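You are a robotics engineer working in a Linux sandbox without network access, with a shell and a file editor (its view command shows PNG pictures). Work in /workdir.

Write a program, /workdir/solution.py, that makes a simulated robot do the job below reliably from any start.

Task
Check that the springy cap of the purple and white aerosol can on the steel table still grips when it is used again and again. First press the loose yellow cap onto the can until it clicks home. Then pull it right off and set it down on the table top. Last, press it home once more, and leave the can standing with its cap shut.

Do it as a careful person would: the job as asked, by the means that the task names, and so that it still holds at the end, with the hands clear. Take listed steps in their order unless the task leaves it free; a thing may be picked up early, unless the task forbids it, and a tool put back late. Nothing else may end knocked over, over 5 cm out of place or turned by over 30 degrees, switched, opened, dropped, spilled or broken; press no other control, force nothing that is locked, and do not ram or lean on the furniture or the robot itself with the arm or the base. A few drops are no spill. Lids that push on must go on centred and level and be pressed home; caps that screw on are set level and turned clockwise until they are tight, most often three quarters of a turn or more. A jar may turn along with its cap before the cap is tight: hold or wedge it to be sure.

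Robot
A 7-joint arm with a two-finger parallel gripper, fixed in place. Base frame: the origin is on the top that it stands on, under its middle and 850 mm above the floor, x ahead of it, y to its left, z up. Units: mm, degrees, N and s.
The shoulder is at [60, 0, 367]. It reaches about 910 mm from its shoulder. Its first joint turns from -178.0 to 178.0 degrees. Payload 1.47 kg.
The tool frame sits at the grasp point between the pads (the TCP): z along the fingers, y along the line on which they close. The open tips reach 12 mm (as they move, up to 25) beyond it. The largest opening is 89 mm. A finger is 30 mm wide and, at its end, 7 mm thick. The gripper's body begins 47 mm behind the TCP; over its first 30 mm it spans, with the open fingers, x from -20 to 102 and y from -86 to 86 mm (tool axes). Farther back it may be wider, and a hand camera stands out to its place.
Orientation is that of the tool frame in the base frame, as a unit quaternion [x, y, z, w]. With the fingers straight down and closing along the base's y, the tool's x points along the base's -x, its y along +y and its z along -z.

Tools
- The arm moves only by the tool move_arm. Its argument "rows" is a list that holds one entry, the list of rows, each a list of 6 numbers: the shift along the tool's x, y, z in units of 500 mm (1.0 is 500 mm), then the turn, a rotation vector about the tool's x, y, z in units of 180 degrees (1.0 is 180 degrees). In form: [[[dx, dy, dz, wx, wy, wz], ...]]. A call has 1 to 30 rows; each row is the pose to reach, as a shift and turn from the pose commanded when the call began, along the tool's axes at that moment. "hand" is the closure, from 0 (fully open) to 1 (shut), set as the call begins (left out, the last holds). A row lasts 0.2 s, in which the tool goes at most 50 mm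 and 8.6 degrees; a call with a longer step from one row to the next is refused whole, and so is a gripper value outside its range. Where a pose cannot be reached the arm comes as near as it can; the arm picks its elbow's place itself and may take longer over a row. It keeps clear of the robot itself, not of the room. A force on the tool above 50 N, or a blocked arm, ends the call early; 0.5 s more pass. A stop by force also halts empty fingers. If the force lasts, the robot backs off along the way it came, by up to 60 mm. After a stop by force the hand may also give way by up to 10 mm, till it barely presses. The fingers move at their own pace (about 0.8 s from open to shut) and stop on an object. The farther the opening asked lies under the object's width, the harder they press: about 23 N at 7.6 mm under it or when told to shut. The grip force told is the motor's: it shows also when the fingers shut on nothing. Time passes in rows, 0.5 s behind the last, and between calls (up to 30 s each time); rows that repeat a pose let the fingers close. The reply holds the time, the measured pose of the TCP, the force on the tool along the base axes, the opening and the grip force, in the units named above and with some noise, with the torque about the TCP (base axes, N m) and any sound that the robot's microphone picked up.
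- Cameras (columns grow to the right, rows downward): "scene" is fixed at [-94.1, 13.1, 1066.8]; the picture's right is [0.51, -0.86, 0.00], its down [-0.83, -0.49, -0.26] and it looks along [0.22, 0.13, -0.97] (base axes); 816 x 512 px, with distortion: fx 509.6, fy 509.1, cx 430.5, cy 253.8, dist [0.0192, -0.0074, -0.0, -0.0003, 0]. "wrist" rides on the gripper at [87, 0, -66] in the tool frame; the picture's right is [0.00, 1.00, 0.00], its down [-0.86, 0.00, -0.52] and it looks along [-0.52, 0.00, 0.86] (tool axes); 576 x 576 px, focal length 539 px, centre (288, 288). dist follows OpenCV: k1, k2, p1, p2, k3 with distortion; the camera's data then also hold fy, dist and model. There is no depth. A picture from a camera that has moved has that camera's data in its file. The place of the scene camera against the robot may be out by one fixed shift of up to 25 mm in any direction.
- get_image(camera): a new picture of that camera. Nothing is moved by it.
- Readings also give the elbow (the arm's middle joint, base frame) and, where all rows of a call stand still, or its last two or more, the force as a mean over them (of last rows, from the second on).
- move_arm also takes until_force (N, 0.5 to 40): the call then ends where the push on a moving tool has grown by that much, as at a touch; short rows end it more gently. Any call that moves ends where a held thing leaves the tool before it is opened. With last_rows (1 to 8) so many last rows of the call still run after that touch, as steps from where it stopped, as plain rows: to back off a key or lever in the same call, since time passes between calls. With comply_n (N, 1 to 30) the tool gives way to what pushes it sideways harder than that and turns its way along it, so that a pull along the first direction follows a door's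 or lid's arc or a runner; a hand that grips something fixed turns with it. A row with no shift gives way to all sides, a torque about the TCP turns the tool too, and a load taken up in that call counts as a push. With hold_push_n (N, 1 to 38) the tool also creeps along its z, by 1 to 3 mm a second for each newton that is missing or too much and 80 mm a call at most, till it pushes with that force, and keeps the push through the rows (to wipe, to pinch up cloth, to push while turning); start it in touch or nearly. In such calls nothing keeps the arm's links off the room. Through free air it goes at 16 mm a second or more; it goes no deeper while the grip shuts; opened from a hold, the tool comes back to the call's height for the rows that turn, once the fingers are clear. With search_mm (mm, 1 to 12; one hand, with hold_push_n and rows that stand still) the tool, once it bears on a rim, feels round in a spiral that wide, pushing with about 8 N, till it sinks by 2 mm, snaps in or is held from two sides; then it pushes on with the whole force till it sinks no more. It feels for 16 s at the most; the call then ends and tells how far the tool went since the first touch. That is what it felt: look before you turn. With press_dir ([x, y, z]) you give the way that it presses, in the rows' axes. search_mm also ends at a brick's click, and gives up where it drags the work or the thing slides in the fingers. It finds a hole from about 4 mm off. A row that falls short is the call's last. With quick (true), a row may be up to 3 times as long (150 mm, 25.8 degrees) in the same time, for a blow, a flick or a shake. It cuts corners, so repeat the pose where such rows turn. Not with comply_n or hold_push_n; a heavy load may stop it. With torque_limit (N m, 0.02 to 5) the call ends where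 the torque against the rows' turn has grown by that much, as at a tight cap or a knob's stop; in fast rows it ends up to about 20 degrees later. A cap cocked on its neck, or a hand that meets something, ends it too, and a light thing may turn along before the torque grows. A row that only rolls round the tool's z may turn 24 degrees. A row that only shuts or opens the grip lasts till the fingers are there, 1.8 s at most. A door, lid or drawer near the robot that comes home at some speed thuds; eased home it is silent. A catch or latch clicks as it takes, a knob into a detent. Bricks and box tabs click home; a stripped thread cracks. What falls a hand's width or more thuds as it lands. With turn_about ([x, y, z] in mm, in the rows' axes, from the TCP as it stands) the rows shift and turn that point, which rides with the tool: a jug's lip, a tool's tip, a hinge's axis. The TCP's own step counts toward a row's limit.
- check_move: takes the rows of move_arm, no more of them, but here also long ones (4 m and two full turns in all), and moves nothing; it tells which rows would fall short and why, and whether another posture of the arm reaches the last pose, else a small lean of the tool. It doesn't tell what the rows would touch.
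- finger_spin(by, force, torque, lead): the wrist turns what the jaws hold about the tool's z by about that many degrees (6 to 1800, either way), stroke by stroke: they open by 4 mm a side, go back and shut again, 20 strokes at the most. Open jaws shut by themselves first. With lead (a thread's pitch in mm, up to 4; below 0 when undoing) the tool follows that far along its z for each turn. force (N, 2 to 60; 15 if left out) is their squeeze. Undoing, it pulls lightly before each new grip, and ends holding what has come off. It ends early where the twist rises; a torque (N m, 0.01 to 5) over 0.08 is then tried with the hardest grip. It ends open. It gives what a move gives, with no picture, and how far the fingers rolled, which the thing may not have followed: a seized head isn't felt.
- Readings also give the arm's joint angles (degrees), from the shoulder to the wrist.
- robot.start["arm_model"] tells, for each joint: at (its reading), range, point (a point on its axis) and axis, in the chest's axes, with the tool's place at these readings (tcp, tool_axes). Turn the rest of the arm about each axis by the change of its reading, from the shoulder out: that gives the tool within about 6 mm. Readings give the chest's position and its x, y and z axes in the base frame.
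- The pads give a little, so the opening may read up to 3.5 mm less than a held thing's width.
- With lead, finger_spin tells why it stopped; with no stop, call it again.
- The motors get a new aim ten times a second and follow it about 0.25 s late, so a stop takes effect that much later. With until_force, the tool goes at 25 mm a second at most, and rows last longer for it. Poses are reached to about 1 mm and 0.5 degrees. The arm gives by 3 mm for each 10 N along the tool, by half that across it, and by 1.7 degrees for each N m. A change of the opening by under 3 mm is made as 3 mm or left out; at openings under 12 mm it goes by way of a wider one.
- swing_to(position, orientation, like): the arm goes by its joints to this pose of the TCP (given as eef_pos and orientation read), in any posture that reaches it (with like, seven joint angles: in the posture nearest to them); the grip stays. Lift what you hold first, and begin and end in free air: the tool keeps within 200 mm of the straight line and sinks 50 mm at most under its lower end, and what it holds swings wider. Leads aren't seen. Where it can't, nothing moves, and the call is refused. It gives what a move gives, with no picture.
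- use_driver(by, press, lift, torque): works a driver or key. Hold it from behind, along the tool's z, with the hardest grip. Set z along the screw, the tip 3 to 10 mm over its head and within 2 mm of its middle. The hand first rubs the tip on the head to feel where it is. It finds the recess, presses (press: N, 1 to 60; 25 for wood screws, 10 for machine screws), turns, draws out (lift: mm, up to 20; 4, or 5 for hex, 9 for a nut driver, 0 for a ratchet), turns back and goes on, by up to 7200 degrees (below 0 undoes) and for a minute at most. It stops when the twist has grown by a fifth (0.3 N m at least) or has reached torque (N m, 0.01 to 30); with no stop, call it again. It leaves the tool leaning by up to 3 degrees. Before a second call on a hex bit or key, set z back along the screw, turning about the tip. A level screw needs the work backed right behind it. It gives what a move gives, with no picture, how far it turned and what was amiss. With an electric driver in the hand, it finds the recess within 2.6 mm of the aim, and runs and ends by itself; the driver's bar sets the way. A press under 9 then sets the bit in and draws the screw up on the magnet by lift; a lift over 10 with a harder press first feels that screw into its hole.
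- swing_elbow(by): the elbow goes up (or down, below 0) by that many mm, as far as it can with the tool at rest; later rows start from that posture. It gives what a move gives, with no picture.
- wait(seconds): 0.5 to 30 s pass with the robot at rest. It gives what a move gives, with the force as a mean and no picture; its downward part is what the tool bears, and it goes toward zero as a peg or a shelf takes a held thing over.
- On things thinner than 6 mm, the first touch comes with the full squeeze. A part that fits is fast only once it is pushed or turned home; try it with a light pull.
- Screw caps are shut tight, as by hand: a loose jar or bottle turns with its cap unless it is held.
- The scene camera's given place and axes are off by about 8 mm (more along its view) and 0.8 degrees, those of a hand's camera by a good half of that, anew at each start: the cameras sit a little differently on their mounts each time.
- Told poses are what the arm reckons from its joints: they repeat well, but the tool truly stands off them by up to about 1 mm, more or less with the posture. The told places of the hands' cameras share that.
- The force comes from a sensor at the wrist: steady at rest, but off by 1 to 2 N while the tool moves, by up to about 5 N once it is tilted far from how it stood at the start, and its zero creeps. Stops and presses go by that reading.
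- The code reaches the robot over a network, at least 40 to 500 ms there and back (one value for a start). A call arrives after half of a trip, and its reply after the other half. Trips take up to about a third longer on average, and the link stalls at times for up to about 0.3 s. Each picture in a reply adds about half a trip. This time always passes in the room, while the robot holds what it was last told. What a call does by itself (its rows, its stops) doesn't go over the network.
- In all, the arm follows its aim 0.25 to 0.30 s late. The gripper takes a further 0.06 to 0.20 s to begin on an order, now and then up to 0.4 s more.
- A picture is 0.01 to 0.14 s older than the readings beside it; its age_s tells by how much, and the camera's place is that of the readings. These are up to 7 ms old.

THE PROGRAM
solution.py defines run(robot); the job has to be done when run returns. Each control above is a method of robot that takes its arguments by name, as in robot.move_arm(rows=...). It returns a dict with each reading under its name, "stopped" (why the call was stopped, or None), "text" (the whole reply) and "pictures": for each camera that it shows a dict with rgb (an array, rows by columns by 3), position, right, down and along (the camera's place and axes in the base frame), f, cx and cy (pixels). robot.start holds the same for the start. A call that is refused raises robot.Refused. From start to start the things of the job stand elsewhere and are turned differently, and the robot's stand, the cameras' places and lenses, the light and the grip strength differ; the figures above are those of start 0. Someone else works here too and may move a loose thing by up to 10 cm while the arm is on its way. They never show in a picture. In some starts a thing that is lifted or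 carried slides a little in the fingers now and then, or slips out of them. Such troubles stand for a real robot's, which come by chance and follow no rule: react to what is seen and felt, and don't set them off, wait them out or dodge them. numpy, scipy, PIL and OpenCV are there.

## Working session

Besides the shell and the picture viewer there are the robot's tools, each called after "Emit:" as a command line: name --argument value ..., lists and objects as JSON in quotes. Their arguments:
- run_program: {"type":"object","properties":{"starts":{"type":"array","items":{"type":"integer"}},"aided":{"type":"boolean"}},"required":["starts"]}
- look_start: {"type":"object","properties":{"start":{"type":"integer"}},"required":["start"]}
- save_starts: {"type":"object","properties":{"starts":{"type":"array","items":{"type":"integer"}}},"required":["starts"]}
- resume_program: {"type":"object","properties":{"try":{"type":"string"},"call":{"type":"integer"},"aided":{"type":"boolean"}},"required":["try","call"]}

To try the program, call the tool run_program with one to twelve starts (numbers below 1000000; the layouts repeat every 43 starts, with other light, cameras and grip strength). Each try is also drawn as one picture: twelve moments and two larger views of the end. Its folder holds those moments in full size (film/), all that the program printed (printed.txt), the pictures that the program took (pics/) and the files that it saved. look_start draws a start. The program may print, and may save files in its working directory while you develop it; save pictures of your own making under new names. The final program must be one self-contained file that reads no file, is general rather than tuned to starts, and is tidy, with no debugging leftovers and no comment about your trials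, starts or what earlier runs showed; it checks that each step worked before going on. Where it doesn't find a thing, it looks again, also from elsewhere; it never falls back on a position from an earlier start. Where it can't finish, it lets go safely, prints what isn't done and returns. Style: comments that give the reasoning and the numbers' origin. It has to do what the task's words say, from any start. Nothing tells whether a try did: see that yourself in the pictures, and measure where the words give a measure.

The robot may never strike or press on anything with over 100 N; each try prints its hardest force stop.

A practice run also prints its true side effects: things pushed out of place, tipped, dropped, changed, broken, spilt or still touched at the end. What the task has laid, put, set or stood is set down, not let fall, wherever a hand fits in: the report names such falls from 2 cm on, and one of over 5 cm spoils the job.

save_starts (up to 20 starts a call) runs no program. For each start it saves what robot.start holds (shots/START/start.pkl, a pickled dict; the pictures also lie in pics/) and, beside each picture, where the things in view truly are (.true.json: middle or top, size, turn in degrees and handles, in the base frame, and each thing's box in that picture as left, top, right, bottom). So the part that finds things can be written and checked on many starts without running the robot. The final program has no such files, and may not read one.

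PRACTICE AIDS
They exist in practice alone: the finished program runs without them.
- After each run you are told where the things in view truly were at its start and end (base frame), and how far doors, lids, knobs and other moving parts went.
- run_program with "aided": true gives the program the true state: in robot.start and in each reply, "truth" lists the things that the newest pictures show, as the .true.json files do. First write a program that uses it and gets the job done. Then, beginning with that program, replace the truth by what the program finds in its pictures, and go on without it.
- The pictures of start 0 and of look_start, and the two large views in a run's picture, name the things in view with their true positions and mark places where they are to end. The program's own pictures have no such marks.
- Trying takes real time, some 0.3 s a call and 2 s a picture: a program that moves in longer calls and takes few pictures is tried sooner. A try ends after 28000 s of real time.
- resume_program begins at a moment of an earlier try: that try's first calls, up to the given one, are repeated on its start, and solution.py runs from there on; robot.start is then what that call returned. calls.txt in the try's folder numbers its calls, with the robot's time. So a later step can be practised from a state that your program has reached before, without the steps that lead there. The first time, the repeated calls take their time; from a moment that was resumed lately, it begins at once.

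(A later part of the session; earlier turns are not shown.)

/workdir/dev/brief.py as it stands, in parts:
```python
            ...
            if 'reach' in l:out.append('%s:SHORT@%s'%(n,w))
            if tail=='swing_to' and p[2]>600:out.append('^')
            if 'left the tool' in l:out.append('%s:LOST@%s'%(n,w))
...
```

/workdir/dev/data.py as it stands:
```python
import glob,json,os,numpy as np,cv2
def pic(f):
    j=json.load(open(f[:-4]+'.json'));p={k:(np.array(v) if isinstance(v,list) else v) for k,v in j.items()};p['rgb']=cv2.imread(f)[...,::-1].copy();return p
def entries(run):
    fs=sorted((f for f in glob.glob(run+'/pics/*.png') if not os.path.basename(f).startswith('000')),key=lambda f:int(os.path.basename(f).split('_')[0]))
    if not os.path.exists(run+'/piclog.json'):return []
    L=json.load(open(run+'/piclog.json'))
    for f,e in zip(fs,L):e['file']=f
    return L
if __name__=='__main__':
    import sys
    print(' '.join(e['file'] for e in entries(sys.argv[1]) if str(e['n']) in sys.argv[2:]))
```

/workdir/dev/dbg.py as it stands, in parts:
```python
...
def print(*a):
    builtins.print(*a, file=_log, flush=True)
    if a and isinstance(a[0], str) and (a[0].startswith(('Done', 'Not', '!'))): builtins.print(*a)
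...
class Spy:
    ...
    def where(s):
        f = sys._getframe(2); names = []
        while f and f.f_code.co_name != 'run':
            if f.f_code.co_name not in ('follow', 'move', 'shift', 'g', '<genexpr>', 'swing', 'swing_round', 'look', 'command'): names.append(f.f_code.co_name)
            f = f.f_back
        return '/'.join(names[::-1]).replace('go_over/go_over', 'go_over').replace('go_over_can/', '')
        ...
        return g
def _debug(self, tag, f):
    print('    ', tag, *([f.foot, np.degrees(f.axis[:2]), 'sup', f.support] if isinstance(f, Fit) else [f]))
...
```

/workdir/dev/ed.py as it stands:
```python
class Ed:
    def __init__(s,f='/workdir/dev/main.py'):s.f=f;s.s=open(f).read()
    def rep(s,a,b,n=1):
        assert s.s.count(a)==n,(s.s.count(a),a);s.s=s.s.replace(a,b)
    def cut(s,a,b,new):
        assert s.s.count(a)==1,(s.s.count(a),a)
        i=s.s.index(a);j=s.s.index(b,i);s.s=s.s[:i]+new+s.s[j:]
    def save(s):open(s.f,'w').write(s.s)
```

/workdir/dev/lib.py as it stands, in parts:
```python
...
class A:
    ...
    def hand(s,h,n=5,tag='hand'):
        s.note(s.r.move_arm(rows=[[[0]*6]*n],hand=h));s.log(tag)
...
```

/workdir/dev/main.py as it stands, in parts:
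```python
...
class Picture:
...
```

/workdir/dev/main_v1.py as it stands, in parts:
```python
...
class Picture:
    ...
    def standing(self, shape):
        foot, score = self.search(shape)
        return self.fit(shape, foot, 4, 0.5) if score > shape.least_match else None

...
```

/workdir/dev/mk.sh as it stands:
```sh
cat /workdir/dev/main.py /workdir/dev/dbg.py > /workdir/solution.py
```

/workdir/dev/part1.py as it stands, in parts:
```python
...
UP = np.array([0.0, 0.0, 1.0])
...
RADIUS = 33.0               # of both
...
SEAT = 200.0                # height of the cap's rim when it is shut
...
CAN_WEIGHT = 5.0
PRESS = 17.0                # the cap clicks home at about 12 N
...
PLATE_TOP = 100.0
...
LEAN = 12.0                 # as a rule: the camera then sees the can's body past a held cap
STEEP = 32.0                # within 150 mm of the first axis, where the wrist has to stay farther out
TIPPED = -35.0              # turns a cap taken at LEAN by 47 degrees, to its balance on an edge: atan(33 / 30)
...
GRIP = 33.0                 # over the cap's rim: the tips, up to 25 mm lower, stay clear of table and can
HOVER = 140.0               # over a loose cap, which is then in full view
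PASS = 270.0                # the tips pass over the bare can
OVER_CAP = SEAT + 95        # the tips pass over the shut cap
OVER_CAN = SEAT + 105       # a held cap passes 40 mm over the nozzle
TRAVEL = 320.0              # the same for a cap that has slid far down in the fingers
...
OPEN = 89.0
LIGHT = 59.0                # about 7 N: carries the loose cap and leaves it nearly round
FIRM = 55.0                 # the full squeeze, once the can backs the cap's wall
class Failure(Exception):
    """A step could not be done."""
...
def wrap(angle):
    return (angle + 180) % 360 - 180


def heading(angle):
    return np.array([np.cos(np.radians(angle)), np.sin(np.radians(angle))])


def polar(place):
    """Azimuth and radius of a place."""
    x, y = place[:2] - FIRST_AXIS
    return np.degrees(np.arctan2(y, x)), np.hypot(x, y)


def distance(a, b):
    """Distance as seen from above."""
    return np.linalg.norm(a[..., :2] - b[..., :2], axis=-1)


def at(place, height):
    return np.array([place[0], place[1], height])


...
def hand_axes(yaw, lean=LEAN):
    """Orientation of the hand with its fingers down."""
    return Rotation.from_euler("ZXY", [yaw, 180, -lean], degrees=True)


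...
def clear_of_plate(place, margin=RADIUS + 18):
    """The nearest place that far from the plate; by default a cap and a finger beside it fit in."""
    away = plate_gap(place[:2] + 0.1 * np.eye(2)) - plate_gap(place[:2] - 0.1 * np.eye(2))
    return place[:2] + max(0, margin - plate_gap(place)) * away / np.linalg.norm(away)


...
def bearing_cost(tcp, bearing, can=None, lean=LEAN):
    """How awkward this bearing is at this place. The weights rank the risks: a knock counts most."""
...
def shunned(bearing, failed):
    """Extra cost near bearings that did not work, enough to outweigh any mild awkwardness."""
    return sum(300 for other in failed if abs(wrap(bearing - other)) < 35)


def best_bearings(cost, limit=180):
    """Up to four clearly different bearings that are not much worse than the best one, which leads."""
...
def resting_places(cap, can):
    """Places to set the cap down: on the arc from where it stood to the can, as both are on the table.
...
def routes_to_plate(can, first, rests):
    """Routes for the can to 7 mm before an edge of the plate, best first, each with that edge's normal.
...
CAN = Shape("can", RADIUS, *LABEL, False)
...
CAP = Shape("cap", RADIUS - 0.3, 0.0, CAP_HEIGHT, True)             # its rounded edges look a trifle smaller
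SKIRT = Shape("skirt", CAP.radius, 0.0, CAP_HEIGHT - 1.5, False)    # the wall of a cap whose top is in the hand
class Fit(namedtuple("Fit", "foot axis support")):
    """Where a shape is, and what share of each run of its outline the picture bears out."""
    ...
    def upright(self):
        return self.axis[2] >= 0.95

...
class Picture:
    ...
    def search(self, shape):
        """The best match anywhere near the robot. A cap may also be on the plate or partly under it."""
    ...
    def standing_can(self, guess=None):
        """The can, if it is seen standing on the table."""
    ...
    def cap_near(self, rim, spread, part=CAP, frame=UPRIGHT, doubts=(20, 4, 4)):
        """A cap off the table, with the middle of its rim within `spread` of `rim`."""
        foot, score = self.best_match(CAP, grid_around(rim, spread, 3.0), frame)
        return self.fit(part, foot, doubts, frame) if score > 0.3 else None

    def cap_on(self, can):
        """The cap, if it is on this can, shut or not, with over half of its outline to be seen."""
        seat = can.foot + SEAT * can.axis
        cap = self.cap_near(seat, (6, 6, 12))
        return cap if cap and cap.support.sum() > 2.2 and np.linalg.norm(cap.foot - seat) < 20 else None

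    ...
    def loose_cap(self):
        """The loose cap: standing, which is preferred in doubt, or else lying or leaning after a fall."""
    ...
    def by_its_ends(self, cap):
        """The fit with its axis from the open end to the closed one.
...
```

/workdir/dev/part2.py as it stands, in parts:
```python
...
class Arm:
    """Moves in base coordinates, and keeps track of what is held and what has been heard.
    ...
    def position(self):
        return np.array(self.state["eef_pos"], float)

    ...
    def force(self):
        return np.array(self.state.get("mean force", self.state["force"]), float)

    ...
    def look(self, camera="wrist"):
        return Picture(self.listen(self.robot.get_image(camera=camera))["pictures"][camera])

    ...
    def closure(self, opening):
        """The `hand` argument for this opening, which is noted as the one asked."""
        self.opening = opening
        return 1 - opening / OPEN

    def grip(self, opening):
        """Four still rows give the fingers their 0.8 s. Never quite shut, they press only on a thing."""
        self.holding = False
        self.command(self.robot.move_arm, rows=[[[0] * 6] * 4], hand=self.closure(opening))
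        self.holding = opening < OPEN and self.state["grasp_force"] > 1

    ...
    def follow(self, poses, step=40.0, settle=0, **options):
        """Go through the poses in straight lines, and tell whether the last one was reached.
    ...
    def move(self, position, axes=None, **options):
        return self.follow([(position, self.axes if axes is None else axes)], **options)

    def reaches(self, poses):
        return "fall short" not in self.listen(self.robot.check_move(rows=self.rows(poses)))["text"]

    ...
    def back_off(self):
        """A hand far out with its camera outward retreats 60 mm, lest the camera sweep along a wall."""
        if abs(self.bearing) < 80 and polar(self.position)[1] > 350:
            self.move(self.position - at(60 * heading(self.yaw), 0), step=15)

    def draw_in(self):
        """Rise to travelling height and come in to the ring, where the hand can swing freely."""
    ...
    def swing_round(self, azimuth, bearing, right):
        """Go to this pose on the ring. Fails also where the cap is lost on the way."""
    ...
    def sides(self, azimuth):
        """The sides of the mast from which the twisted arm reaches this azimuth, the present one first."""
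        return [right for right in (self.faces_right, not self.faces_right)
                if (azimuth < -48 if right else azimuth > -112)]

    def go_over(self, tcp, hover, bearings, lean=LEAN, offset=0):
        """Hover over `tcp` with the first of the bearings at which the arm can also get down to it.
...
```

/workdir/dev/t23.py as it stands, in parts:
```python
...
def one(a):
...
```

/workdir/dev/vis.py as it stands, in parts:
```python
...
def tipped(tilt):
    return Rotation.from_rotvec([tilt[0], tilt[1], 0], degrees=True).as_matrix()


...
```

```bash
cd /workdir/dev; cat > part3.py <<'E'
# ----------------------------------------------------------------------------------------- the job

class Job:
    """The steps of the job, and what has been seen so far."""

    def __init__(self, robot):
        self.arm = Arm(robot)
        self.can = None             # where the can was last seen or put
        self.cap = None             # the cap's last fit while it was not in the hand
        self.rests = []             # places to set the cap down
        self.route = []             # the can's way from its own place to the plate
        self.normal = None          # of the plate's edge at the end of that route
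        self.can_bearing = None     # the route's bearing at the station that the can has reached
        self.empty_force = 0.0      # the upward force reading while the hand bears nothing

    # Finding things

    def note(self):
        """Look with the hand camera, remember what it shows, and return the fits by shape."""
        picture = self.arm.look()
        can, cap = picture.standing_can(self.can), None
        if can:
            self.can = can.foot[:2]
        if not self.arm.holding:
            cap = can and picture.cap_on(can) or picture.loose_cap()
            if cap:
                cap = self.cap = picture.by_its_ends(cap)
        return {CAN: can, CAP: cap}

    def find(self, shape):
        """Look from one place after another until the hand camera sees the can or the cap.

        The scene camera is coarse and the arm hides much from it, so it only says where to look.
        When it has nothing new to say, the hand goes round the table, half a picture at a time.
        """
        arm, aims = self.arm, []
        known = self.can if shape is CAN else self.cap and self.cap.middle
        last = polar(arm.position if known is None else known)[0]
        sweep = sorted(range(-120, 111, 23), key=lambda aim: abs(aim - last))
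        if known is not None:
            sweep.insert(0, last)

        def seen_from(azimuth, bearing):
            return any(arm.swing_round(azimuth, bearing, right) for right in arm.sides(azimuth)) and self.note()[shape]

        while sweep and len(aims) < 16:
            hint, score = arm.look("scene").search(shape)
            fresh = score > 0.1 and all(abs(polar(hint)[0] - aim) > 6 for aim in aims)
            aims.append(polar(hint)[0] if fresh else sweep.pop(0))
            # The camera looks back past the fingers, so the hand stands 38 degrees beyond its aim,
            # away from the mast. A held cap blocks that view and leaves only the nearer ground.
            side = -1 if aims[-1] > 60 or arm.faces_right else 1
            if seen_from(aims[-1] + side * (10 if arm.holding else 38), 90 * side):
                return
        # Looking inward shows what is under the plate's overhang.
        if not any(seen_from(aim, 0) for aim in (last, last - 40, last + 40)):
            raise Failure(f"the {shape.name} cannot be found")

    def look_for(self, shape):
        if not self.note()[shape]:
            self.find(shape)

    def survey(self):
        self.arm.back_off()
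        self.find(CAN)
        if self.cap is None:
            self.find(CAP)

    def go_over_can(self, hover, failed=()):
        """Hover over the can, at the route's bearing once there is one, and not at those that failed."""
        arm, tcp = self.arm, at(self.can, SEAT + GRIP)
        usual, weight = (arm.bearing, 0.05) if self.can_bearing is None else (self.can_bearing, 1)
        bearings = best_bearings(
            lambda bearing: bearing_cost(tcp, bearing) + weight * abs(bearing - usual) + shunned(bearing, failed))
        # 15 mm to the camera's side, a held cap leaves more of the can in view.
        held = arm.holding
        if not arm.go_over(tcp, hover, bearings, offset=15 * held) and held == arm.holding:
            raise Failure("the arm cannot get over the can")

    # The loose cap

    def cap_bearings(self, cap, tcp, lean, blocked):
        """Bearings for taking the cap. Near the arm's foot the camera has to point outward.

        A lying cap is taken square on, and best with the camera toward its closed end, which
        tipping then turns up. Next best is the open end; taken by both ends it can only be moved.
        """
        def cost(bearing):
            quarters = wrap(polar(tcp)[0] + bearing - cap.yaw) / 90
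            awkward = (0, 70, 35)[abs(round(quarters))] + 1200 * (quarters - round(quarters)) ** 2
            return (bearing_cost(tcp, bearing, self.can, lean) + awkward * cap.lying
                    + 0.05 * abs(bearing - self.arm.bearing) + shunned(bearing, blocked))

        return best_bearings(cost, 40 if lean == STEEP else 180)

    def take_cap(self, cap, floor, lean, offset):
        """From over the cap, go down, grip it and lift it. Tell whether the fingers got down to it."""
        arm, axes = self.arm, hand_axes(self.arm.yaw, lean)
        by_ends = cap.lying and round((arm.yaw - cap.yaw) / 90) % 2
        # A lying cap is gripped 6 mm toward its rim, where the wall gives, and 6 mm higher, which
        # keeps the tips off the table when it is tipped. In other attitudes the pads take its top part.
        middle = cap.middle - 6 * cap.axis * (not by_ends)
        rise = 0 if cap.upright else 6 if abs(cap.axis[2]) < 0.3 and not by_ends else 18
        tcp = at(middle if floor else clear_of_plate(middle, 26), floor + GRIP + rise)
        arm.move(at(tcp[:2] + 0.6 * offset * heading(arm.yaw), floor + 95), axes, settle=2)
        free = arm.force
        # In motion the force reads up to 2 N off; at rest 2 N more mean that a finger is on something.
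        if not arm.move(tcp, axes, until_force=8, settle=2) or arm.force[2] - free[2] >= 2:
            return False
        arm.grip(FIRM if by_ends else LIGHT)        # end to end it measures only 60 mm
        clear = tcp if floor else tcp + at(clear_of_plate(middle) - middle[:2], 0)      # out from under the plate
        if arm.follow([(clear + 2 * UP, arm.axes), (clear + 45 * UP, arm.axes)], step=20) and arm.holding:
            self.rests = self.rests or resting_places(clear, self.can)
        else:
            self.let_go()
        return True

    def grasp_cap(self):
        """Pick the cap up however it lies; return how it lay and how far the hand leaned."""
        arm, blocked = self.arm, []
        for _ in range(8):
            if arm.opening < OPEN:
                arm.grip(OPEN)
            aim = self.cap
            floor = max(level for level in (0, PLATE_TOP, SEAT) if level < aim.middle[2])   # table, plate or can
            hover = min(floor + HOVER, OVER_CAP)
            # Near the arm's foot the hand comes in aslant, from 45 mm outside. Under the overhang
            # it grips off centre, with its fingers' middle 26 mm from the plate: half their width and 11.
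            lean, offset = (STEEP, 45) if polar(aim.middle)[1] < 150 else (LEAN, 0)
            tcp = at(aim.middle if floor else clear_of_plate(aim.middle, 26), floor + GRIP)
            bearings = self.cap_bearings(aim, tcp, lean, blocked)
            if not arm.go_over(tcp, max(hover, PASS), bearings, lean, offset):
                blocked += bearings
                continue
            if not arm.move(at(arm.position, hover), until_force=10):
                blocked.append(arm.bearing)
                continue
            # The close look decides. A cap that has moved since it was last seen is approached anew.
            cap = self.note()[CAP]
            if not cap:
                self.find(CAN)
            elif np.linalg.norm(cap.middle - aim.middle) > 25 or abs(cap.axis @ aim.axis) < 0.95:
                continue
            elif not self.take_cap(cap, floor, lean, offset):
                blocked.append(arm.bearing)
                self.let_go()
            elif arm.holding:
                return cap, lean
            self.find(CAP)
        raise Failure("the cap could not be picked up")

    def pick_cap(self):
        """End with the cap upright in the hand. One that has fallen over is tipped up a quarter at a time."""
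        for _ in range(20):
            cap, lean = self.grasp_cap()
            if cap.upright and lean == LEAN:
                return
            self.set_down_cap(lean if cap.upright else TIPPED)
        raise Failure("the cap could not be stood upright")

    def held_cap(self, picture):
        """The cap in the hand, if its rim shows. It may have slid by up to 45 mm or swung between the pads."""
        arm = self.arm
        frame = Rotation.from_euler("z", -arm.yaw, degrees=True).as_matrix()
        # A cap squeezed by more than the pads' own give of 3 mm is oval.
        if arm.state["grip_width"] < 2 * RADIUS - 3:
            frame[1] *= arm.state["grip_width"] / (2 * RADIUS)
        rim = arm.position - (GRIP + 12) * UP
        held = arm.holding and picture.cap_near(rim, (15, 15, 30), SKIRT, frame, (20, 0.7, 4))
        return held if held and held.support[0] > 0.4 else None

    def free_rests(self, lean):
        """Resting places 100 mm or more from the can, with their bearings, best first.

        A hand that leans otherwise than usual may need a place 105 mm from the plate, for its body.
        """
        places = self.rests + [clear_of_plate(place, 105) for place in self.rests if lean != LEAN]
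        room = min(100, max(distance(place, self.can) for place in places))
        choices = []
        for place in places:
            def cost(bearing):
                return (sum(bearing_cost(at(place, GRIP), bearing, self.can, each) for each in {lean, LEAN})
                        + 0.1 * abs(bearing - self.arm.bearing) + 2 * distance(place, places[0]))

            bearings = best_bearings(cost)
            if bearings and distance(place, self.can) >= room:
                choices.append((cost(bearings[0]), place, bearings))
        return [choice[1:] for choice in sorted(choices, key=lambda choice: choice[0])]

    def lower_cap(self, rest, bearings, lean):
        """Lower the cap at this place till it is felt to touch; tell whether that was at the table's height."""
        arm, tcp = self.arm, at(rest, GRIP)
        if not arm.go_over(tcp, PASS, bearings, lean):
            return False
        self.cap = Fit(at(rest, 0), UP, None)
        # A look tells how low the cap hangs; a tipped one reaches about 20 mm lower than an upright one.
        held = lean == LEAN and self.held_cap(arm.look())
        tcp = at(tcp, 0) + arm.position - held.foot if held else tcp + 20 * UP
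        if arm.holding and arm.move(tcp + 35 * UP, hand_axes(arm.yaw, lean), step=25, until_force=10):
            arm.move(at(tcp, 20), step=5, until_force=4)
        return arm.holding and arm.position[2] < tcp[2] + 25

    def set_down_cap(self, lean=LEAN):
        """Put the cap on the table and let go; tell whether it was set down and is seen standing."""
        arm = self.arm
        placed = any(arm.holding and self.lower_cap(*choice, lean) for choice in self.free_rests(lean))
        if arm.holding and not placed:
            raise Failure("there is no room to set the cap down")
        if placed and lean == TIPPED:
            # Rolling on over its edge takes the cap past its balance, so that it settles on its next face.
            arm.move(arm.position - at(22 * heading(arm.yaw), 12), step=3, until_force=8)
        arm.grip(OPEN)
        back = arm.position + 30 * UP + arm.axes.apply([0, 0, -15])
        arm.follow([(back, arm.axes), (at(arm.position, max(HOVER, back[2])), hand_axes(arm.yaw))], step=20)
        self.look_for(CAP)
        return placed and self.cap.upright

    def put_cap_on_table(self):
        """Set the cap down by hand. One that slips out on the way does not count and is fetched."""
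        for _ in range(8):
            if not self.arm.holding:
                self.pick_cap()
            if self.set_down_cap():
                return
        raise Failure("the cap could not be set down")

    # Pressing the cap on

    def line_up(self):
        """Bring the held cap level and centred over the can; return the way left to its seat, or None.

        Cap and can are measured in the same picture, so the camera's own errors cancel.
        """
        arm = self.arm
        free = arm.force
        for _ in range(8):
            picture = arm.look()
            held, can = self.held_cap(picture), picture.standing_can(self.can)
            if arm.holding and (not can or distance(can.foot, arm.position) > 50):      # the can has been moved
                self.find(CAN)
                self.go_over_can(OVER_CAN)
                free = arm.force
                continue
            if not held or np.linalg.norm(arm.force - free) > 3:        # lost, or touching too early
                return None
            self.can = can.foot[:2]
            seat = can.foot + SEAT * can.axis
            gap, off = held.foot[2] - seat[2], distance(held.foot, seat)
            askew = np.cross(held.axis, can.axis)
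            if gap > 40 and np.linalg.norm(askew) > np.radians(4):
                # Still clear of the nozzle, the hand turns the cap level, unless that takes the wrist
                # out toward a wall: the cap is then set down and taken afresh.
                turn = Rotation.from_rotvec(askew)
                wrist = seat + (turn * arm.axes).apply([0, 0, -150])
                if polar(wrist)[1] > max(330, polar(seat)[1] - 20):
                    return None
                arm.move(at(seat, held.foot[2]) + turn.apply(arm.position - held.foot), turn * arm.axes, step=10)
            elif gap < 25 and off < 1.2:
                # The cap finds its seat from 1.5 mm off. What is left is as much noise as error: half is made up.
                return at(0.5 * (seat - held.foot), -gap)
            else:
                # Centre first, then sink to 18 mm over the seat, where the can's dome is still free.
                over = arm.position + at(seat - held.foot, 0) * (1 if gap > 25 or off > 2 else 0.7)
                down = over + (18 - gap) * UP * (off < 35)
                arm.follow([(over, arm.axes), (down, arm.axes)], step=15, settle=1)
        return None

    def press_cap(self):
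        """Fetch the cap, press it on until it is heard to click, and let go."""
        arm, failed = self.arm, []
        for _ in range(8):
            if not arm.holding:
                self.pick_cap()
            self.go_over_can(OVER_CAN, failed)
            way = self.line_up()
            if arm.holding:
                failed.append(arm.bearing)      # if this attempt fails, the next looks from another side
            if way is not None:
                # Aiming 12 mm too deep allows for the arm's give, 5 mm at this force, and for the pads'.
                over = arm.position + at(way, 0)
                arm.follow([(over, arm.axes), (over + (way[2] - 12) * UP, arm.axes)],
                           step=2, until_force=PRESS, hand=arm.closure(FIRM))
                if arm.cap_shut:
                    self.release()
                    return
                arm.move(at(arm.position, TRAVEL), step=20, hand=arm.closure(LIGHT))
            elif arm.holding:
                self.set_down_cap()
            if not arm.holding and arm.opening < OPEN:      # it has slipped out
                self.release()
                self.look_for(CAP)
        raise Failure("the cap did not click home")

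    def release(self):
        """Open the hand over the can and rise, straight up until the tips are past the cap."""
        arm = self.arm
        arm.grip(OPEN)
        arm.follow([(at(arm.position, max(arm.position[2], SEAT + 70)), arm.axes),
                    (at(arm.position, OVER_CAP), hand_axes(arm.yaw))], step=20)

    # The can with its cap on

    def over_shut_can(self):
        """Hover over the can, see that it stands with its cap down on it, and return the cap's seat."""
        for _ in range(4):
            picture = self.arm.look()
            can = picture.standing_can(self.can)
            cap = can and picture.cap_on(can)
            seat = can and can.foot + SEAT * can.axis
            if cap and np.linalg.norm(cap.foot - seat) < 9:     # the two fits agree to a few mm
                self.can = can.foot[:2]
                if distance(seat, self.arm.position) < 30:
                    return seat
            else:
                self.find(CAN)
            self.go_over_can(OVER_CAP)
        raise Failure("the can is not seen standing with its cap shut")

    def grip_can(self, seat):
        """Grip the shut cap firmly; tell whether it is held."""
        arm, axes = self.arm, hand_axes(self.arm.yaw)
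        arm.move(at(seat, OVER_CAP - 5), axes)
        if arm.move(at(seat, SEAT + GRIP), axes, until_force=8, settle=3):
            self.empty_force = arm.force[2]
            arm.grip(FIRM)
        return arm.holding

    def bears_can(self):
        """Whether the can still hangs in the hand. Its known weight also serves to follow the sensor's creep."""
        load = self.empty_force - self.arm.force[2]
        if abs(load - CAN_WEIGHT) < 1.2:
            self.empty_force -= 0.5 * (load - CAN_WEIGHT)
        return self.arm.holding and load > 0.6 * CAN_WEIGHT and self.arm.cap_shut

    def lift_can(self):
        """Raise the can by just 10 mm, so that it stays upright if it comes loose, and off the plate's edge."""
        arm = self.arm
        clear = at(clear_of_plate(arm.position, RADIUS + 10), arm.position[2])
        arm.follow([(clear + 2 * UP, arm.axes), (clear + 10 * UP, arm.axes)], step=2.2, settle=2)

    def carry_can(self, route):
        """Follow a route from its nearest station on, slowly, and check the load at each one.

        The hand keeps its twist against the route's bearings, so the can comes back turned as it was.
        """
        arm = self.arm
        height, twist = arm.position[2], arm.bearing - self.can_bearing
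        nearest = np.argmin([distance(place, arm.position) + abs(bearing - self.can_bearing)
                             for place, bearing in route])
        for place, bearing in route[nearest:]:
            axes = hand_axes(polar(place)[0] + bearing + twist)
            if not self.bears_can() or not arm.move(at(place, height), axes, step=13):
                return False
            self.can, self.can_bearing = arm.position[:2], bearing
        return self.bears_can()

    def stand_can(self, force=PRESS):
        """Lower a held can onto the table. The full force also reseats a cap that has eased up."""
        if self.arm.holding and self.arm.cap_shut:
            self.arm.move(self.arm.position - 40 * UP, step=2, until_force=force)

    def plan_route(self):
        """Choose the best route that the arm can follow, and 15 mm beyond, toward the plate."""
        arm = self.arm
        self.can_bearing = arm.bearing
        for route, normal in routes_to_plate(clear_of_plate(arm.position, RADIUS + 10), arm.bearing, self.rests):
            poses = [(at(place, SEAT + GRIP), hand_axes(polar(place)[0] + bearing)) for place, bearing in route[::-2]]
            if arm.reaches(poses[::-1] + [(poses[0][0] - at(15 * normal, 0), poses[0][1])]):
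                self.route, self.normal = route, normal
                return
        raise Failure("the can cannot be brought to the mounting plate")

    def pull_along_plate(self):
        """Pull upward with the can against the plate's edge, 2.5 mm closer each time, until it stays behind.

        A push of 1 to 3 N gives friction enough, so the strokes end at 5 N. They begin just over
        the table and are only 13 mm long: the freed can then settles upright.
        """
        arm, inward = self.arm, -at(self.normal, 0)
        self.stand_can(4)
        origin, axes = arm.position + 4 * UP, hand_axes(arm.yaw)
        arm.move(origin, axes, step=2.2, settle=3)
        free = arm.force
        for depth in np.arange(5, 26, 2.5):
            low = origin + depth * inward
            high = low + 13 * UP
            if not arm.follow([(low, axes), (high, axes)], step=2.8, settle=2) or not self.bears_can():
                return
            push = (free - arm.force) @ inward
            # The way down is 6 mm off the edge, where nothing pushes the cap back on.
            if not arm.follow([(high - 6 * inward, axes), (low - 6 * inward, axes)], step=5) or not self.bears_can():
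                return
            if push > 5:
                break
        arm.move(origin, axes, step=4)

    def pull_cap(self):
        """Pull the cap until it is heard to pop, lift it clear, and see that the can has stayed standing."""
        arm = self.arm
        for _ in range(10):
            if self.grip_can(self.over_shut_can()):
                if not self.route:
                    self.plan_route()
                self.lift_can()
                if self.carry_can(self.route):
                    self.pull_along_plate()
                self.stand_can()
            if not arm.cap_shut:
                arm.move(at(arm.position, OVER_CAN), step=10, hand=arm.closure(LIGHT))
                self.look_for(CAN)
                return
            self.release()
        raise Failure("the cap did not come off")

    def return_can(self):
        """Carry the can back until it is seen in its place, with the cap pressed on again if it came off."""
        arm, (home, bearing) = self.arm, self.route[0]
        for _ in range(8):
            if not arm.cap_shut:
                self.press_cap()
            seat = self.over_shut_can()
            # Half of the 5 cm and 30 degrees that a thing may be out of place.
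            if arm.cap_shut and distance(self.can, home) < 25 and abs(self.can_bearing - bearing) < 15:
                return
            if self.grip_can(seat):
                self.lift_can()
                self.carry_can(self.route[::-1])
                self.stand_can()
            if arm.cap_shut:
                self.release()
        raise Failure("the can is not back in its place with its cap shut")

    # Stopping safely

    def let_go(self):
        """Lower what is held until it touches, and open the hand."""
        if self.arm.holding:
            self.arm.move(at(self.arm.position, 10), step=5, until_force=6)
        self.arm.grip(OPEN)

    def give_up(self):
        """Empty the hand. A cap held high up goes to a resting place rather than straight down."""
        with suppress(Failure, self.arm.robot.Refused):
            if self.arm.holding and self.rests and self.arm.position[2] > SEAT + 80:
                self.set_down_cap()
        self.let_go()


def run(robot):
    job = Job(robot)
    steps = [("find the can and its cap", job.survey),
             ("press the cap home", job.press_cap),
             ("pull the cap off", job.pull_cap),
             ("set the cap down", job.put_cap_on_table),
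             ("press the cap home again", job.press_cap),
             ("leave the can shut in its place", job.return_can)]
    try:
        while steps:
            steps[0][1]()
            steps.pop(0)
        print("Done: the cap clicked home, came off, was set down and clicked home again.")
    except (Failure, robot.Refused) as reason:
        print(f"Not done: {'; '.join(name for name, _ in steps)} ({reason}).")
        job.give_up()
    job.arm.draw_in()
E
cat part1.py part2.py part3.py > main.py; wc -l main.py; awk 'length>120{print FILENAME": "FNR": "length}' main.py; python3 -m pyflakes main.py 2>&1 | head; python3 -c "import main"
python3 - <<'E'
s=open('/workdir/dev/dbg.py').read()
i=s.index('def _debug');
s=s[:i]+'''def _show(tag, f):
    print('    ', tag, *([f.foot, np.degrees(f.axis[:2]), 'sup', f.support] if isinstance(f, Fit) else [f]))
def _wrap(cls, name, tag):
    old = getattr(cls, name)
    def g(*a, **k):
        f = old(*a, **k); _show(tag, f); return f
    setattr(cls, name, g)
_wrap(Picture, 'standing_can', 'can'); _wrap(Picture, 'cap_on', 'seated'); _wrap(Picture, 'by_its_ends', 'cap'); _wrap(Job, 'held_cap', 'held')
_run = run
def run(robot):
    _run(Spy(robot))
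'''
s=s.replace("'look', 'command')","'look', 'command', 'seen_from', 'look_for')")
open('/workdir/dev/dbg.py','w').write(s)
b=open('/workdir/dev/brief.py').read().replace("'rub'","'pull_along_plate'").replace("'swing_to' and","'swing_to' and")
open('/workdir/dev/brief.py','w').write(b)
E
cat t23.py | head -40
```

```text
1168 main.py
python3.13: No module named pyflakes
import sys,time,pickle
from data import *
import main
from main import *
from multiprocessing import Pool
E=[(r,e) for a in ('056','057','064','068','072') for r in sorted(glob.glob('../runs/%s*'%a)) for e in entries(r) if e['cam']=='wrist' and e.get('truth') and 'file' in e]
def one(a):
    r,e=a;P=Picture(pic(e['file']));out=[]
    can=e['truth'].get('aerosol can');lid=e['truth'].get('lid')
    for th in (20,10):
        main.TINT=th;o={}
        if 'note' in e['where'] and e['w']>80:
            c=P.loose_cap()
            if lid is None or lid['centre'][2]<100:o['cap']=(None if c is None else (999 if lid is None else distance(c.middle,np.array(lid['centre']))+100*(c.lying!=(20<lid['tilt']<160))),lid is not None)
        c=P.standing_can(can and np.array(can['centre']))
        o['can']=(None if c is None else 999 if can is None else distance(c.foot,np.array(can['centre'])),can is not None)
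        if 'line_up' in e['where'] and can and lid and c:
            J=Job.__new__(Job);J.arm=Arm.__new__(Arm);J.arm.state={'eef_pos':e['p'],'orientation':e['q'],'grip_width':e['w']};J.arm.holding=True
            h=J.held_cap(P)
            o['diff']=(None if not h else np.linalg.norm((h.middle-(c.foot+SEAT*c.axis))[:2]-(np.array(lid['centre'])-can['centre'])[:2]),lid['centre'][2]<262)
        out.append(o)
    return out
with Pool(4) as p:R=p.map(one,E)
for key in('cap','can','diff'):
    for k in (0,1):
        v=[o[k][key] for o in R if key in o[k]];v=[x for x in v if key!='diff' or x[1]];err=np.array([x for x,_ in v if x is not None])
        print(key,k,'n',len(v),'missed',sum(x is None and t for x,t in v),'bad',(err>22).sum(),'median %.2f p90 %.2f max %.2f'%tuple(np.percentile(err[err<22],[50,90,100])))
for (r,e),o in zip(E,R):
    for key in ('cap','can'):
        if key in o[0]:
            a,b=o[0][key][0],o[1][key][0]
            if (a is None)!=(b is None) or a is not None and abs(a-b)>8:print(r[-12:],e['n'],key,a and round(a),b and round(b))
```

```bash
cd /workdir/dev; python3 - <<'E'
from ed import Ed
e=Ed()
e.rep("arm.move(at(seat, OVER_CAP - 5), axes)","arm.move(at(seat, OVER_CAP), axes)")
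e.rep("""    # 201 mm from the first axis, and 246 mm when the hand is down at the table.
    cramped = (246 if tcp[2] < 150 else 201)""","""    # 200 mm from the first axis, and 245 mm when the hand is down at the table.
    cramped = (245 if tcp[2] < 150 else 200)""")
e.save()
E
cat > t24.py <<'E'
from data import *
import main as N, main_v6e as O
import numpy as np
from multiprocessing import Pool
E=[(r,e) for a in ('079_start27','079_start49','078_start12','078_start2') for r in sorted(glob.glob('../runs/%s'%a)) for e in entries(r) if e['cam']=='wrist' and 'file' in e]
def d(a,b):
    if a is None or b is None: return 0 if a is b else 99
    return max(abs(a.foot-b.foot).max(),abs(a.axis-b.axis).max(),abs(a.support-b.support).max())
def one(a):
    r,e=a;p=pic(e['file']);A=O.Picture(p);B=N.Picture(p)
    c1,c2=A.loose_cap(),B.loose_cap()
    out=[d(A.standing_can(),B.standing_can()),d(c1,c2)]
    if c1:out.append(d(A.by_its_ends(c1),B.by_its_ends(c2)))
    hs=[]
    for M,P in((O,A),(N,B)):
        J=M.Job.__new__(M.Job);J.arm=M.Arm.__new__(M.Arm);J.arm.state={'eef_pos':e['p'],'orientation':e['q'],'grip_width':e['w']};J.arm.holding=e['w']<80
        hs.append(J.held_cap(P))
    out.append(d(*hs));return max(out)
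with Pool(4) as p:R=p.map(one,E)
print(len(R),max(R))
print(abs(N.HAND-O.HAND).max())
for can in ([400,220],[36,-226],[366,-81]):
    can=np.array(can,float);rests=O.resting_places(np.array([230.,100]),can)
    a=next(O.routes_to_plate(can,30,rests));b=next(N.routes_to_plate(can,30,rests));print(a[0][-1],b[0][-1])
E
python3 t24.py; sh mk.sh 2>/dev/null || (cd ..; sh dev/mk.sh)
```

```text
93 0.0
0.0
(array([177., 200.]), np.float64(30.327634119133847)) (array([177., 200.]), np.float64(30.327634119133847))
(array([   0.42105263, -169.        ]), np.float64(-70.5805016272126)) (array([   0.42105263, -169.        ]), np.float64(-70.5805016272126))
(array([ 177., -117.]), np.float64(-45.0)) (array([ 177., -117.]), np.float64(-45.0))
```

Emit:
run_program --starts '[50,51,52,53,54,55,56,57,58,59,60,61]' --aided true

```text
start 50: the program ran to its end; ended at 179 s after 99 calls; force stops 0; side effects: none; picture: runs/082_start50/film.png
truly, at the start (base frame, mm): aerosol can middle [205.0, 142.0, 115.0], turned -130.0 degrees; white hand towel middle [205.0, 428.0, 272.0], its own corners [[140.0, 492.0, 73.0], [277.0, 367.0, 75.0], [281.0, 366.0, 107.0], [147.0, 499.0, 107.0]], 5% lying open; lever of the door to the golf den middle [496.0, -7.0, 92.0], turned to -0.0 degrees (shut 0.0, open 40.0); nail brush middle [212.0, 354.0, 15.0], turned -45.0 degrees; lid middle [92.0, 304.0, 30.0], turned -45.0 degrees
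truly, at the end (base frame, mm): aerosol can middle [201.0, 138.0, 115.0], turned -130.0 degrees; lid middle [201.0, 138.0, 230.0], turned -78.0 degrees; white hand towel middle [205.0, 428.0, 272.0], its own corners [[140.0, 492.0, 73.0], [277.0, 367.0, 75.0], [281.0, 366.0, 107.0], [147.0, 499.0, 107.0]], 5% lying open; nail brush middle [212.0, 354.0, 15.0], turned -45.0 degrees; lever of the door to the golf den middle [496.0, -7.0, 92.0], turned to -0.0 degrees (shut 0.0, open 40.0)
truly, parts that move: lever of the door to the golf den turns from 0 (shut) to 40 (open) degrees: -0 at the start, -0 to -0 on the way, -0 at the end
Done: the cap clicked home, came off, was set down and clicked home again.

start 51: the program ran to its end; ended at 208 s after 108 calls; force stops 0; side effects: none; picture: runs/082_start51/film.png
truly, at the start (base frame, mm): aerosol can middle [42.0, -170.0, 115.0], turned -64.0 degrees; white hand towel middle [108.0, -448.0, 272.0], its own corners [[198.0, -447.0, 73.0], [13.0, -456.0, 75.0], [10.0, -458.0, 107.0], [198.0, -457.0, 107.0]], 5% lying open; lid middle [100.0, -280.0, 30.0], turned -180.0 degrees; nail brush middle [50.0, -400.0, 15.0], turned -180.0 degrees
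truly, at the end (base frame, mm): aerosol can middle [44.0, -177.0, 115.0], turned -68.0 degrees; lid middle [44.0, -177.0, 230.0], turned 99.0 degrees; white hand towel middle [108.0, -448.0, 272.0], its own corners [[198.0, -447.0, 73.0], [13.0, -456.0, 75.0], [10.0, -458.0, 107.0], [198.0, -457.0, 107.0]], 5% lying open; nail brush middle [50.0, -400.0, 15.0], turned -180.0 degrees
Done: the cap clicked home, came off, was set down and clicked home again.

start 52: the program ran to its end; ended at 153 s after 92 calls; force stops 0; side effects: none; picture: runs/082_start52/film.png
truly, at the start (base frame, mm): aerosol can middle [355.0, 144.0, 115.0], turned -163.0 degrees; lever of the door to the golf den middle [531.0, -42.0, 92.0], turned to -0.0 degrees (shut 0.0, open 40.0); white hand towel middle [241.0, 393.0, 272.0], its own corners [[176.0, 456.0, 73.0], [313.0, 331.0, 75.0], [317.0, 331.0, 107.0], [183.0, 464.0, 107.0]], 5% lying open
truly, at the end (base frame, mm): aerosol can middle [356.0, 146.0, 115.0], turned -166.0 degrees; lid middle [356.0, 146.0, 230.0], turned 75.0 degrees; white hand towel middle [241.0, 393.0, 272.0], its own corners [[176.0, 456.0, 73.0], [313.0, 331.0, 75.0], [317.0, 331.0, 107.0], [183.0, 464.0, 107.0]], 5% lying open; lever of the door to the golf den middle [531.0, -42.0, 92.0], turned to -0.0 degrees (shut 0.0, open 40.0); nail brush middle [247.0, 318.0, 15.0], turned -45.0 degrees
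truly, parts that move: lever of the door to the golf den turns from 0 (shut) to 40 (open) degrees: -0 at the start, -0 to -0 on the way, -0 at the end
Done: the cap clicked home, came off, was set down and clicked home again.

start 53: the program ran to its end; ended at 163 s after 99 calls; force stops 0; side effects: none; picture: runs/082_start53/film.png
truly, at the start (base frame, mm): aerosol can middle [94.0, -189.0, 115.0], turned 151.0 degrees; steel side table top [47.0, -170.0, 0.0], turned 180.0 degrees; white hand towel middle [107.0, -448.0, 272.0], its own corners [[198.0, -447.0, 73.0], [13.0, -456.0, 75.0], [10.0, -458.0, 107.0], [198.0, -457.0, 107.0]], 5% lying open; lid middle [100.0, -280.0, 30.0], turned 180.0 degrees; nail brush middle [50.0, -400.0, 15.0], turned 180.0 degrees
truly, at the end (base frame, mm): aerosol can middle [93.0, -189.0, 115.0], turned 150.0 degrees; steel side table top [47.0, -170.0, 0.0], turned 180.0 degrees; lid middle [93.0, -189.0, 230.0], turned 174.0 degrees; white hand towel middle [107.0, -448.0, 272.0], its own corners [[198.0, -447.0, 73.0], [13.0, -456.0, 75.0], [10.0, -458.0, 107.0], [198.0, -457.0, 107.0]], 5% lying open; nail brush middle [50.0, -400.0, 15.0], turned 180.0 degrees
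Done: the cap clicked home, came off, was set down and clicked home again.

start 54: the program ran to its end; ended at 183 s after 121 calls; force stops 0; side effects: none; picture: runs/082_start54/film.png
truly, at the start (base frame, mm): aerosol can middle [197.0, 220.0, 115.0], turned 36.0 degrees; white hand towel middle [240.0, 393.0, 272.0], its own corners [[175.0, 456.0, 73.0], [313.0, 332.0, 75.0], [316.0, 332.0, 106.0], [182.0, 464.0, 107.0]], 5% lying open; lid middle [127.0, 269.0, 30.0], turned -45.0 degrees; paper roll of the paper towel holder middle [201.0, 393.0, 826.0], turned to 0.0 degrees (shut 0.0, open 360.0); nail brush middle [247.0, 318.0, 15.0], turned -45.0 degrees
truly, at the end (base frame, mm): aerosol can middle [197.0, 223.0, 115.0], turned 37.0 degrees; lid middle [197.0, 223.0, 230.0], turned 60.0 degrees; white hand towel middle [240.0, 393.0, 272.0], its own corners [[175.0, 456.0, 73.0], [313.0, 332.0, 75.0], [316.0, 332.0, 106.0], [182.0, 464.0, 107.0]], 5% lying open; nail brush middle [247.0, 318.0, 15.0], turned -45.0 degrees
truly, parts that move: paper roll of the paper towel holder turns from 0 (shut) to 360 (open) degrees: 0 at the start, 0 to 0 on the way, 0 at the end; lever of the door to the golf den turns from 0 (shut) to 40 (open) degrees: -0 at the start, -0 to -0 on the way, -0 at the end
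Done: the cap clicked home, came off, was set down and clicked home again.

start 55: the program ran to its end; ended at 296 s after 178 calls; force stops 0; side effects: none; picture: runs/082_start55/film.png
truly, at the start (base frame, mm): aerosol can middle [366.0, -81.0, 115.0], turned 130.0 degrees; white hand towel middle [398.0, 107.0, 272.0], its own corners [[397.0, 198.0, 73.0], [406.0, 13.0, 75.0], [408.0, 10.0, 107.0], [407.0, 198.0, 107.0]], 5% lying open; lid middle [230.0, 100.0, 30.0], turned -90.0 degrees; nail brush middle [350.0, 50.0, 15.0], turned -90.0 degrees
truly, at the end (base frame, mm): aerosol can middle [365.0, -80.0, 115.0], turned 127.0 degrees; lid middle [365.0, -80.0, 230.0], turned 35.0 degrees; white hand towel middle [398.0, 108.0, 272.0], its own corners [[396.0, 199.0, 73.0], [407.0, 14.0, 74.0], [409.0, 11.0, 106.0], [406.0, 200.0, 108.0]], 5% lying open; nail brush middle [350.0, 50.0, 15.0], turned -90.0 degrees; lever of the door to the golf den middle [295.0, -405.0, 92.0], turned to -0.0 degrees (shut 0.0, open 40.0)
truly, parts that move: lever of the door to the golf den turns from 0 (shut) to 40 (open) degrees: -0 at the start, -0 to -0 on the way, -0 at the end
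Done: the cap clicked home, came off, was set down and clicked home again.

start 56: the program ran to its end; ended at 185 s after 103 calls; force stops 0; side effects: none; picture: runs/082_start56/film.png
truly, at the start (base frame, mm): aerosol can middle [108.0, -194.0, 115.0], turned -58.0 degrees; steel side table top [170.0, -53.0, 0.0], turned -90.0 degrees; white hand towel middle [448.0, 8.0, 272.0], its own corners [[447.0, 98.0, 73.0], [456.0, -87.0, 75.0], [458.0, -90.0, 107.0], [457.0, 98.0, 107.0]], 5% lying open; paper roll of the paper towel holder middle [420.0, 35.0, 826.0], turned to 0.0 degrees (shut 0.0, open 360.0); lid middle [280.0, 0.0, 30.0], turned -90.0 degrees; nail brush middle [400.0, -50.0, 15.0], turned -90.0 degrees
truly, at the end (base frame, mm): aerosol can middle [105.0, -193.0, 115.0], turned -57.0 degrees; steel side table top [170.0, -53.0, 0.0], turned -90.0 degrees; lid middle [105.0, -193.0, 230.0], turned 126.0 degrees
truly, parts that move: paper roll of the paper towel holder turns from 0 (shut) to 360 (open) degrees: 0 at the start, 0 to 0 on the way, 0 at the end; lever of the door to the golf den turns from 0 (shut) to 40 (open) degrees: -0 at the start, -0 to -0 on the way, -0 at the end
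Done: the cap clicked home, came off, was set down and clicked home again.

start 57: the program ran to its end; ended at 192 s after 123 calls; force stops 0; side effects: none; picture: runs/082_start57/film.png
truly, at the start (base frame, mm): aerosol can middle [171.0, -175.0, 115.0], turned -139.0 degrees; steel side table top [170.0, -53.0, 0.0], turned -90.0 degrees; white hand towel middle [448.0, 7.0, 272.0], its own corners [[447.0, 98.0, 73.0], [456.0, -87.0, 75.0], [458.0, -90.0, 107.0], [457.0, 98.0, 107.0]], 5% lying open; lever of the door to the golf den middle [345.0, -505.0, 92.0], turned to -0.0 degrees (shut 0.0, open 40.0)
truly, at the end (base frame, mm): aerosol can middle [171.0, -176.0, 115.0], turned -136.0 degrees; steel side table top [170.0, -53.0, 0.0], turned -90.0 degrees; lid middle [171.0, -176.0, 230.0], turned -85.0 degrees; white hand towel middle [448.0, 7.0, 272.0], its own corners [[447.0, 98.0, 73.0], [456.0, -87.0, 75.0], [458.0, -90.0, 107.0], [457.0, 98.0, 107.0]], 5% lying open; nail brush middle [400.0, -50.0, 15.0], turned -90.0 degrees
truly, parts that move: lever of the door to the golf den turns from 0 (shut) to 40 (open) degrees: -0 at the start, -0 to -0 on the way, -0 at the end; paper roll of the paper towel holder turns from 0 (shut) to 360 (open) degrees: 0 at the start, 0 to 0 on the way, 0 at the end
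Done: the cap clicked home, came off, was set down and clicked home again.

start 58: the program ran to its end; ended at 164 s after 115 calls; force stops 0; side effects: none; picture: runs/082_start58/film.png
truly, at the start (base frame, mm): aerosol can middle [29.0, -193.0, 115.0], turned -131.0 degrees; white hand towel middle [158.0, -398.0, 272.0], its own corners [[248.0, -397.0, 73.0], [63.0, -406.0, 75.0], [60.0, -408.0, 107.0], [248.0, -407.0, 107.0]], 5% lying open; lid middle [150.0, -230.0, 30.0], turned -180.0 degrees; paper roll of the paper towel holder middle [185.0, -370.0, 826.0], turned to 0.0 degrees (shut 0.0, open 360.0); nail brush middle [100.0, -350.0, 15.0], turned -180.0 degrees
truly, at the end (base frame, mm): aerosol can middle [29.0, -193.0, 115.0], turned -130.0 degrees; steel side table top [97.0, -120.0, 0.0], turned -180.0 degrees; lid middle [29.0, -193.0, 230.0], turned 166.0 degrees; white hand towel middle [158.0, -398.0, 272.0], its own corners [[248.0, -397.0, 73.0], [63.0, -406.0, 75.0], [60.0, -408.0, 107.0], [248.0, -407.0, 107.0]], 5% lying open; nail brush middle [100.0, -350.0, 15.0], turned -180.0 degrees
truly, parts that move: paper roll of the paper towel holder turns from 0 (shut) to 360 (open) degrees: 0 at the start, 0 to 0 on the way, 0 at the end; lever of the door to the golf den turns from 0 (shut) to 40 (open) degrees: -0 at the start, -0 to -0 on the way, -0 at the end
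Done: the cap clicked home, came off, was set down and clicked home again.

start 59: the program ran to its end; ended at 164 s after 99 calls; force stops 0; side effects: none; picture: runs/082_start59/film.png
truly, at the start (base frame, mm): aerosol can middle [200.0, -152.0, 115.0], turned 159.0 degrees; lever of the door to the golf den middle [346.0, -455.0, 92.0], turned to -0.0 degrees (shut 0.0, open 40.0)
truly, at the end (base frame, mm): aerosol can middle [198.0, -150.0, 115.0], turned 160.0 degrees; steel side table top [170.0, -3.0, 0.0], turned -90.0 degrees; lid middle [198.0, -150.0, 230.0], turned -75.0 degrees; white hand towel middle [448.0, 58.0, 272.0], its own corners [[447.0, 148.0, 73.0], [456.0, -37.0, 75.0], [458.0, -40.0, 107.0], [457.0, 148.0, 107.0]], 5% lying open; nail brush middle [400.0, 0.0, 15.0], turned -90.0 degrees; lever of the door to the golf den middle [346.0, -455.0, 92.0], turned to -0.0 degrees (shut 0.0, open 40.0)
truly, parts that move: lever of the door to the golf den turns from 0 (shut) to 40 (open) degrees: -0 at the start, -0 to -0 on the way, -0 at the end
Done: the cap clicked home, came off, was set down and clicked home again.

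start 60: the program ran to its end; ended at 211 s after 118 calls; force stops 0; side effects: none; picture: runs/082_start60/film.png
truly, at the start (base frame, mm): aerosol can middle [331.0, 202.0, 115.0], turned 33.0 degrees; white hand towel middle [240.0, 393.0, 272.0], its own corners [[176.0, 456.0, 73.0], [313.0, 332.0, 75.0], [317.0, 331.0, 107.0], [183.0, 464.0, 107.0]], 5% lying open; nail brush middle [247.0, 318.0, 15.0], turned -45.0 degrees; lever of the door to the golf den middle [531.0, -42.0, 92.0], turned to -0.0 degrees (shut 0.0, open 40.0); lid middle [127.0, 269.0, 30.0], turned -45.0 degrees
truly, at the end (base frame, mm): aerosol can middle [332.0, 207.0, 115.0], turned 29.0 degrees; lid middle [332.0, 207.0, 230.0], turned 93.0 degrees; white hand towel middle [240.0, 393.0, 272.0], its own corners [[176.0, 456.0, 73.0], [313.0, 332.0, 75.0], [317.0, 331.0, 107.0], [183.0, 464.0, 107.0]], 5% lying open; nail brush middle [247.0, 318.0, 15.0], turned -45.0 degrees
truly, parts that move: lever of the door to the golf den turns from 0 (shut) to 40 (open) degrees: -0 at the start, -0 to -0 on the way, -0 at the end
Done: the cap clicked home, came off, was set down and clicked home again.

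start 61: the program ran to its end; ended at 188 s after 125 calls; force stops 0; side effects: none; picture: runs/082_start61/film.png
truly, at the start (base frame, mm): aerosol can middle [107.0, -221.0, 115.0], turned -34.0 degrees; steel side table top [170.0, -53.0, 0.0], turned -90.0 degrees; lever of the door to the golf den middle [345.0, -505.0, 92.0], turned to -0.0 degrees (shut 0.0, open 40.0)
truly, at the end (base frame, mm): aerosol can middle [109.0, -221.0, 115.0], turned -35.0 degrees; steel side table top [170.0, -53.0, 0.0], turned -90.0 degrees; lid middle [109.0, -221.0, 230.0], turned -173.0 degrees; white hand towel middle [448.0, 7.0, 272.0], its own corners [[447.0, 98.0, 73.0], [456.0, -87.0, 75.0], [458.0, -90.0, 107.0], [457.0, 98.0, 107.0]], 5% lying open; lever of the door to the golf den middle [345.0, -505.0, 92.0], turned to -0.0 degrees (shut 0.0, open 40.0)
truly, parts that move: lever of the door to the golf den turns from 0 (shut) to 40 (open) degrees: -0 at the start, -0 to -0 on the way, -0 at the end; paper roll of the paper towel holder turns from 0 (shut) to 360 (open) degrees: 0 at the start, 0 to 0 on the way, 0 at the end
Done: the cap clicked home, came off, was set down and clicked home again.
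```

```bash
cd /workdir/dev; python3 brief.py 082; cat ../runs/082_start55/printed.txt | head -20; grep -h -i "left the tool" ../runs/0[78]*/log.txt | wc -l
```

```text
082_start50 t 179 pics 18 1:F 5:F 26:PRESS+ 51:pop@pull_along_plate4 81:PRESS+ Done: the cap clicked home, came off, was set down and clicked home again.
082_start51 t 208 pics 16 1:F 21:PRESS+ 48:pop@pull_along_plate3 78:PRESS+ Done: the cap clicked home, came off, was set down and clicked home again.
082_start52 t 153 pics 18 1:F 5:F 26:PRESS+ 42:pop@carry_can[284, 111, 245] 72:PRESS+ Done: the cap clicked home, came off, was set down and clicked home again.
082_start53 t 162 pics 16 1:F 24:PRESS+ 48:pop@pull_along_plate2 78:PRESS+ Done: the cap clicked home, came off, was set down and clicked home again.
082_start54 t 183 pics 20 1:F 5:F 8:F 29:PRESS+ 63:pop@pull_along_plate4 93:PRESS+ Done: the cap clicked home, came off, was set down and clicked home again.
082_start55 t 296 pics 22 1:F 4:F 27:PRESS+ 106:pop@pull_along_plate5 136:PRESS+ Done: the cap clicked home, came off, was set down and clicked home again.
082_start56 t 185 pics 18 1:F 5:F 26:PRESS+ 51:pop@pull_along_plate2 81:PRESS+ Done: the cap clicked home, came off, was set down and clicked home again.
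082_start57 t 192 pics 21 1:F 5:F ^ ^ 21:LOST@press_cap/go_over/draw_in 44:PRESS+ 71:pop@pull_along_plate3 101:PRESS+ Done: the cap clicked home, came off, was set down and clicked home again.
082_start58 t 164 pics 26 1:F 5:F 8:F 11:F 14:F 17:F 36:PRESS+ 61:pop@pull_along_plate2 93:PRESS+ Done: the cap clicked home, came off, was set down and clicked home again.
082_start59 t 164 pics 17 1:F 5:F ^ ^ 28:PRESS+ 50:pop@pull_along_plate2 80:PRESS+ Done: the cap clicked home, came off, was set down and clicked home again.
082_start60 t 211 pics 16 1:F 23:PRESS+ 57:pop@pull_along_plate2 87:PRESS+ Done: the cap clicked home, came off, was set down and clicked home again.
082_start61 t 188 pics 17 1:F 5:F ^ ^ 30:PRESS+ 66:pop@pull_along_plate3 94:PRESS+ Done: the cap clicked home, came off, was set down and clicked home again.
Done: the cap clicked home, came off, was set down and clicked home again.
16
```

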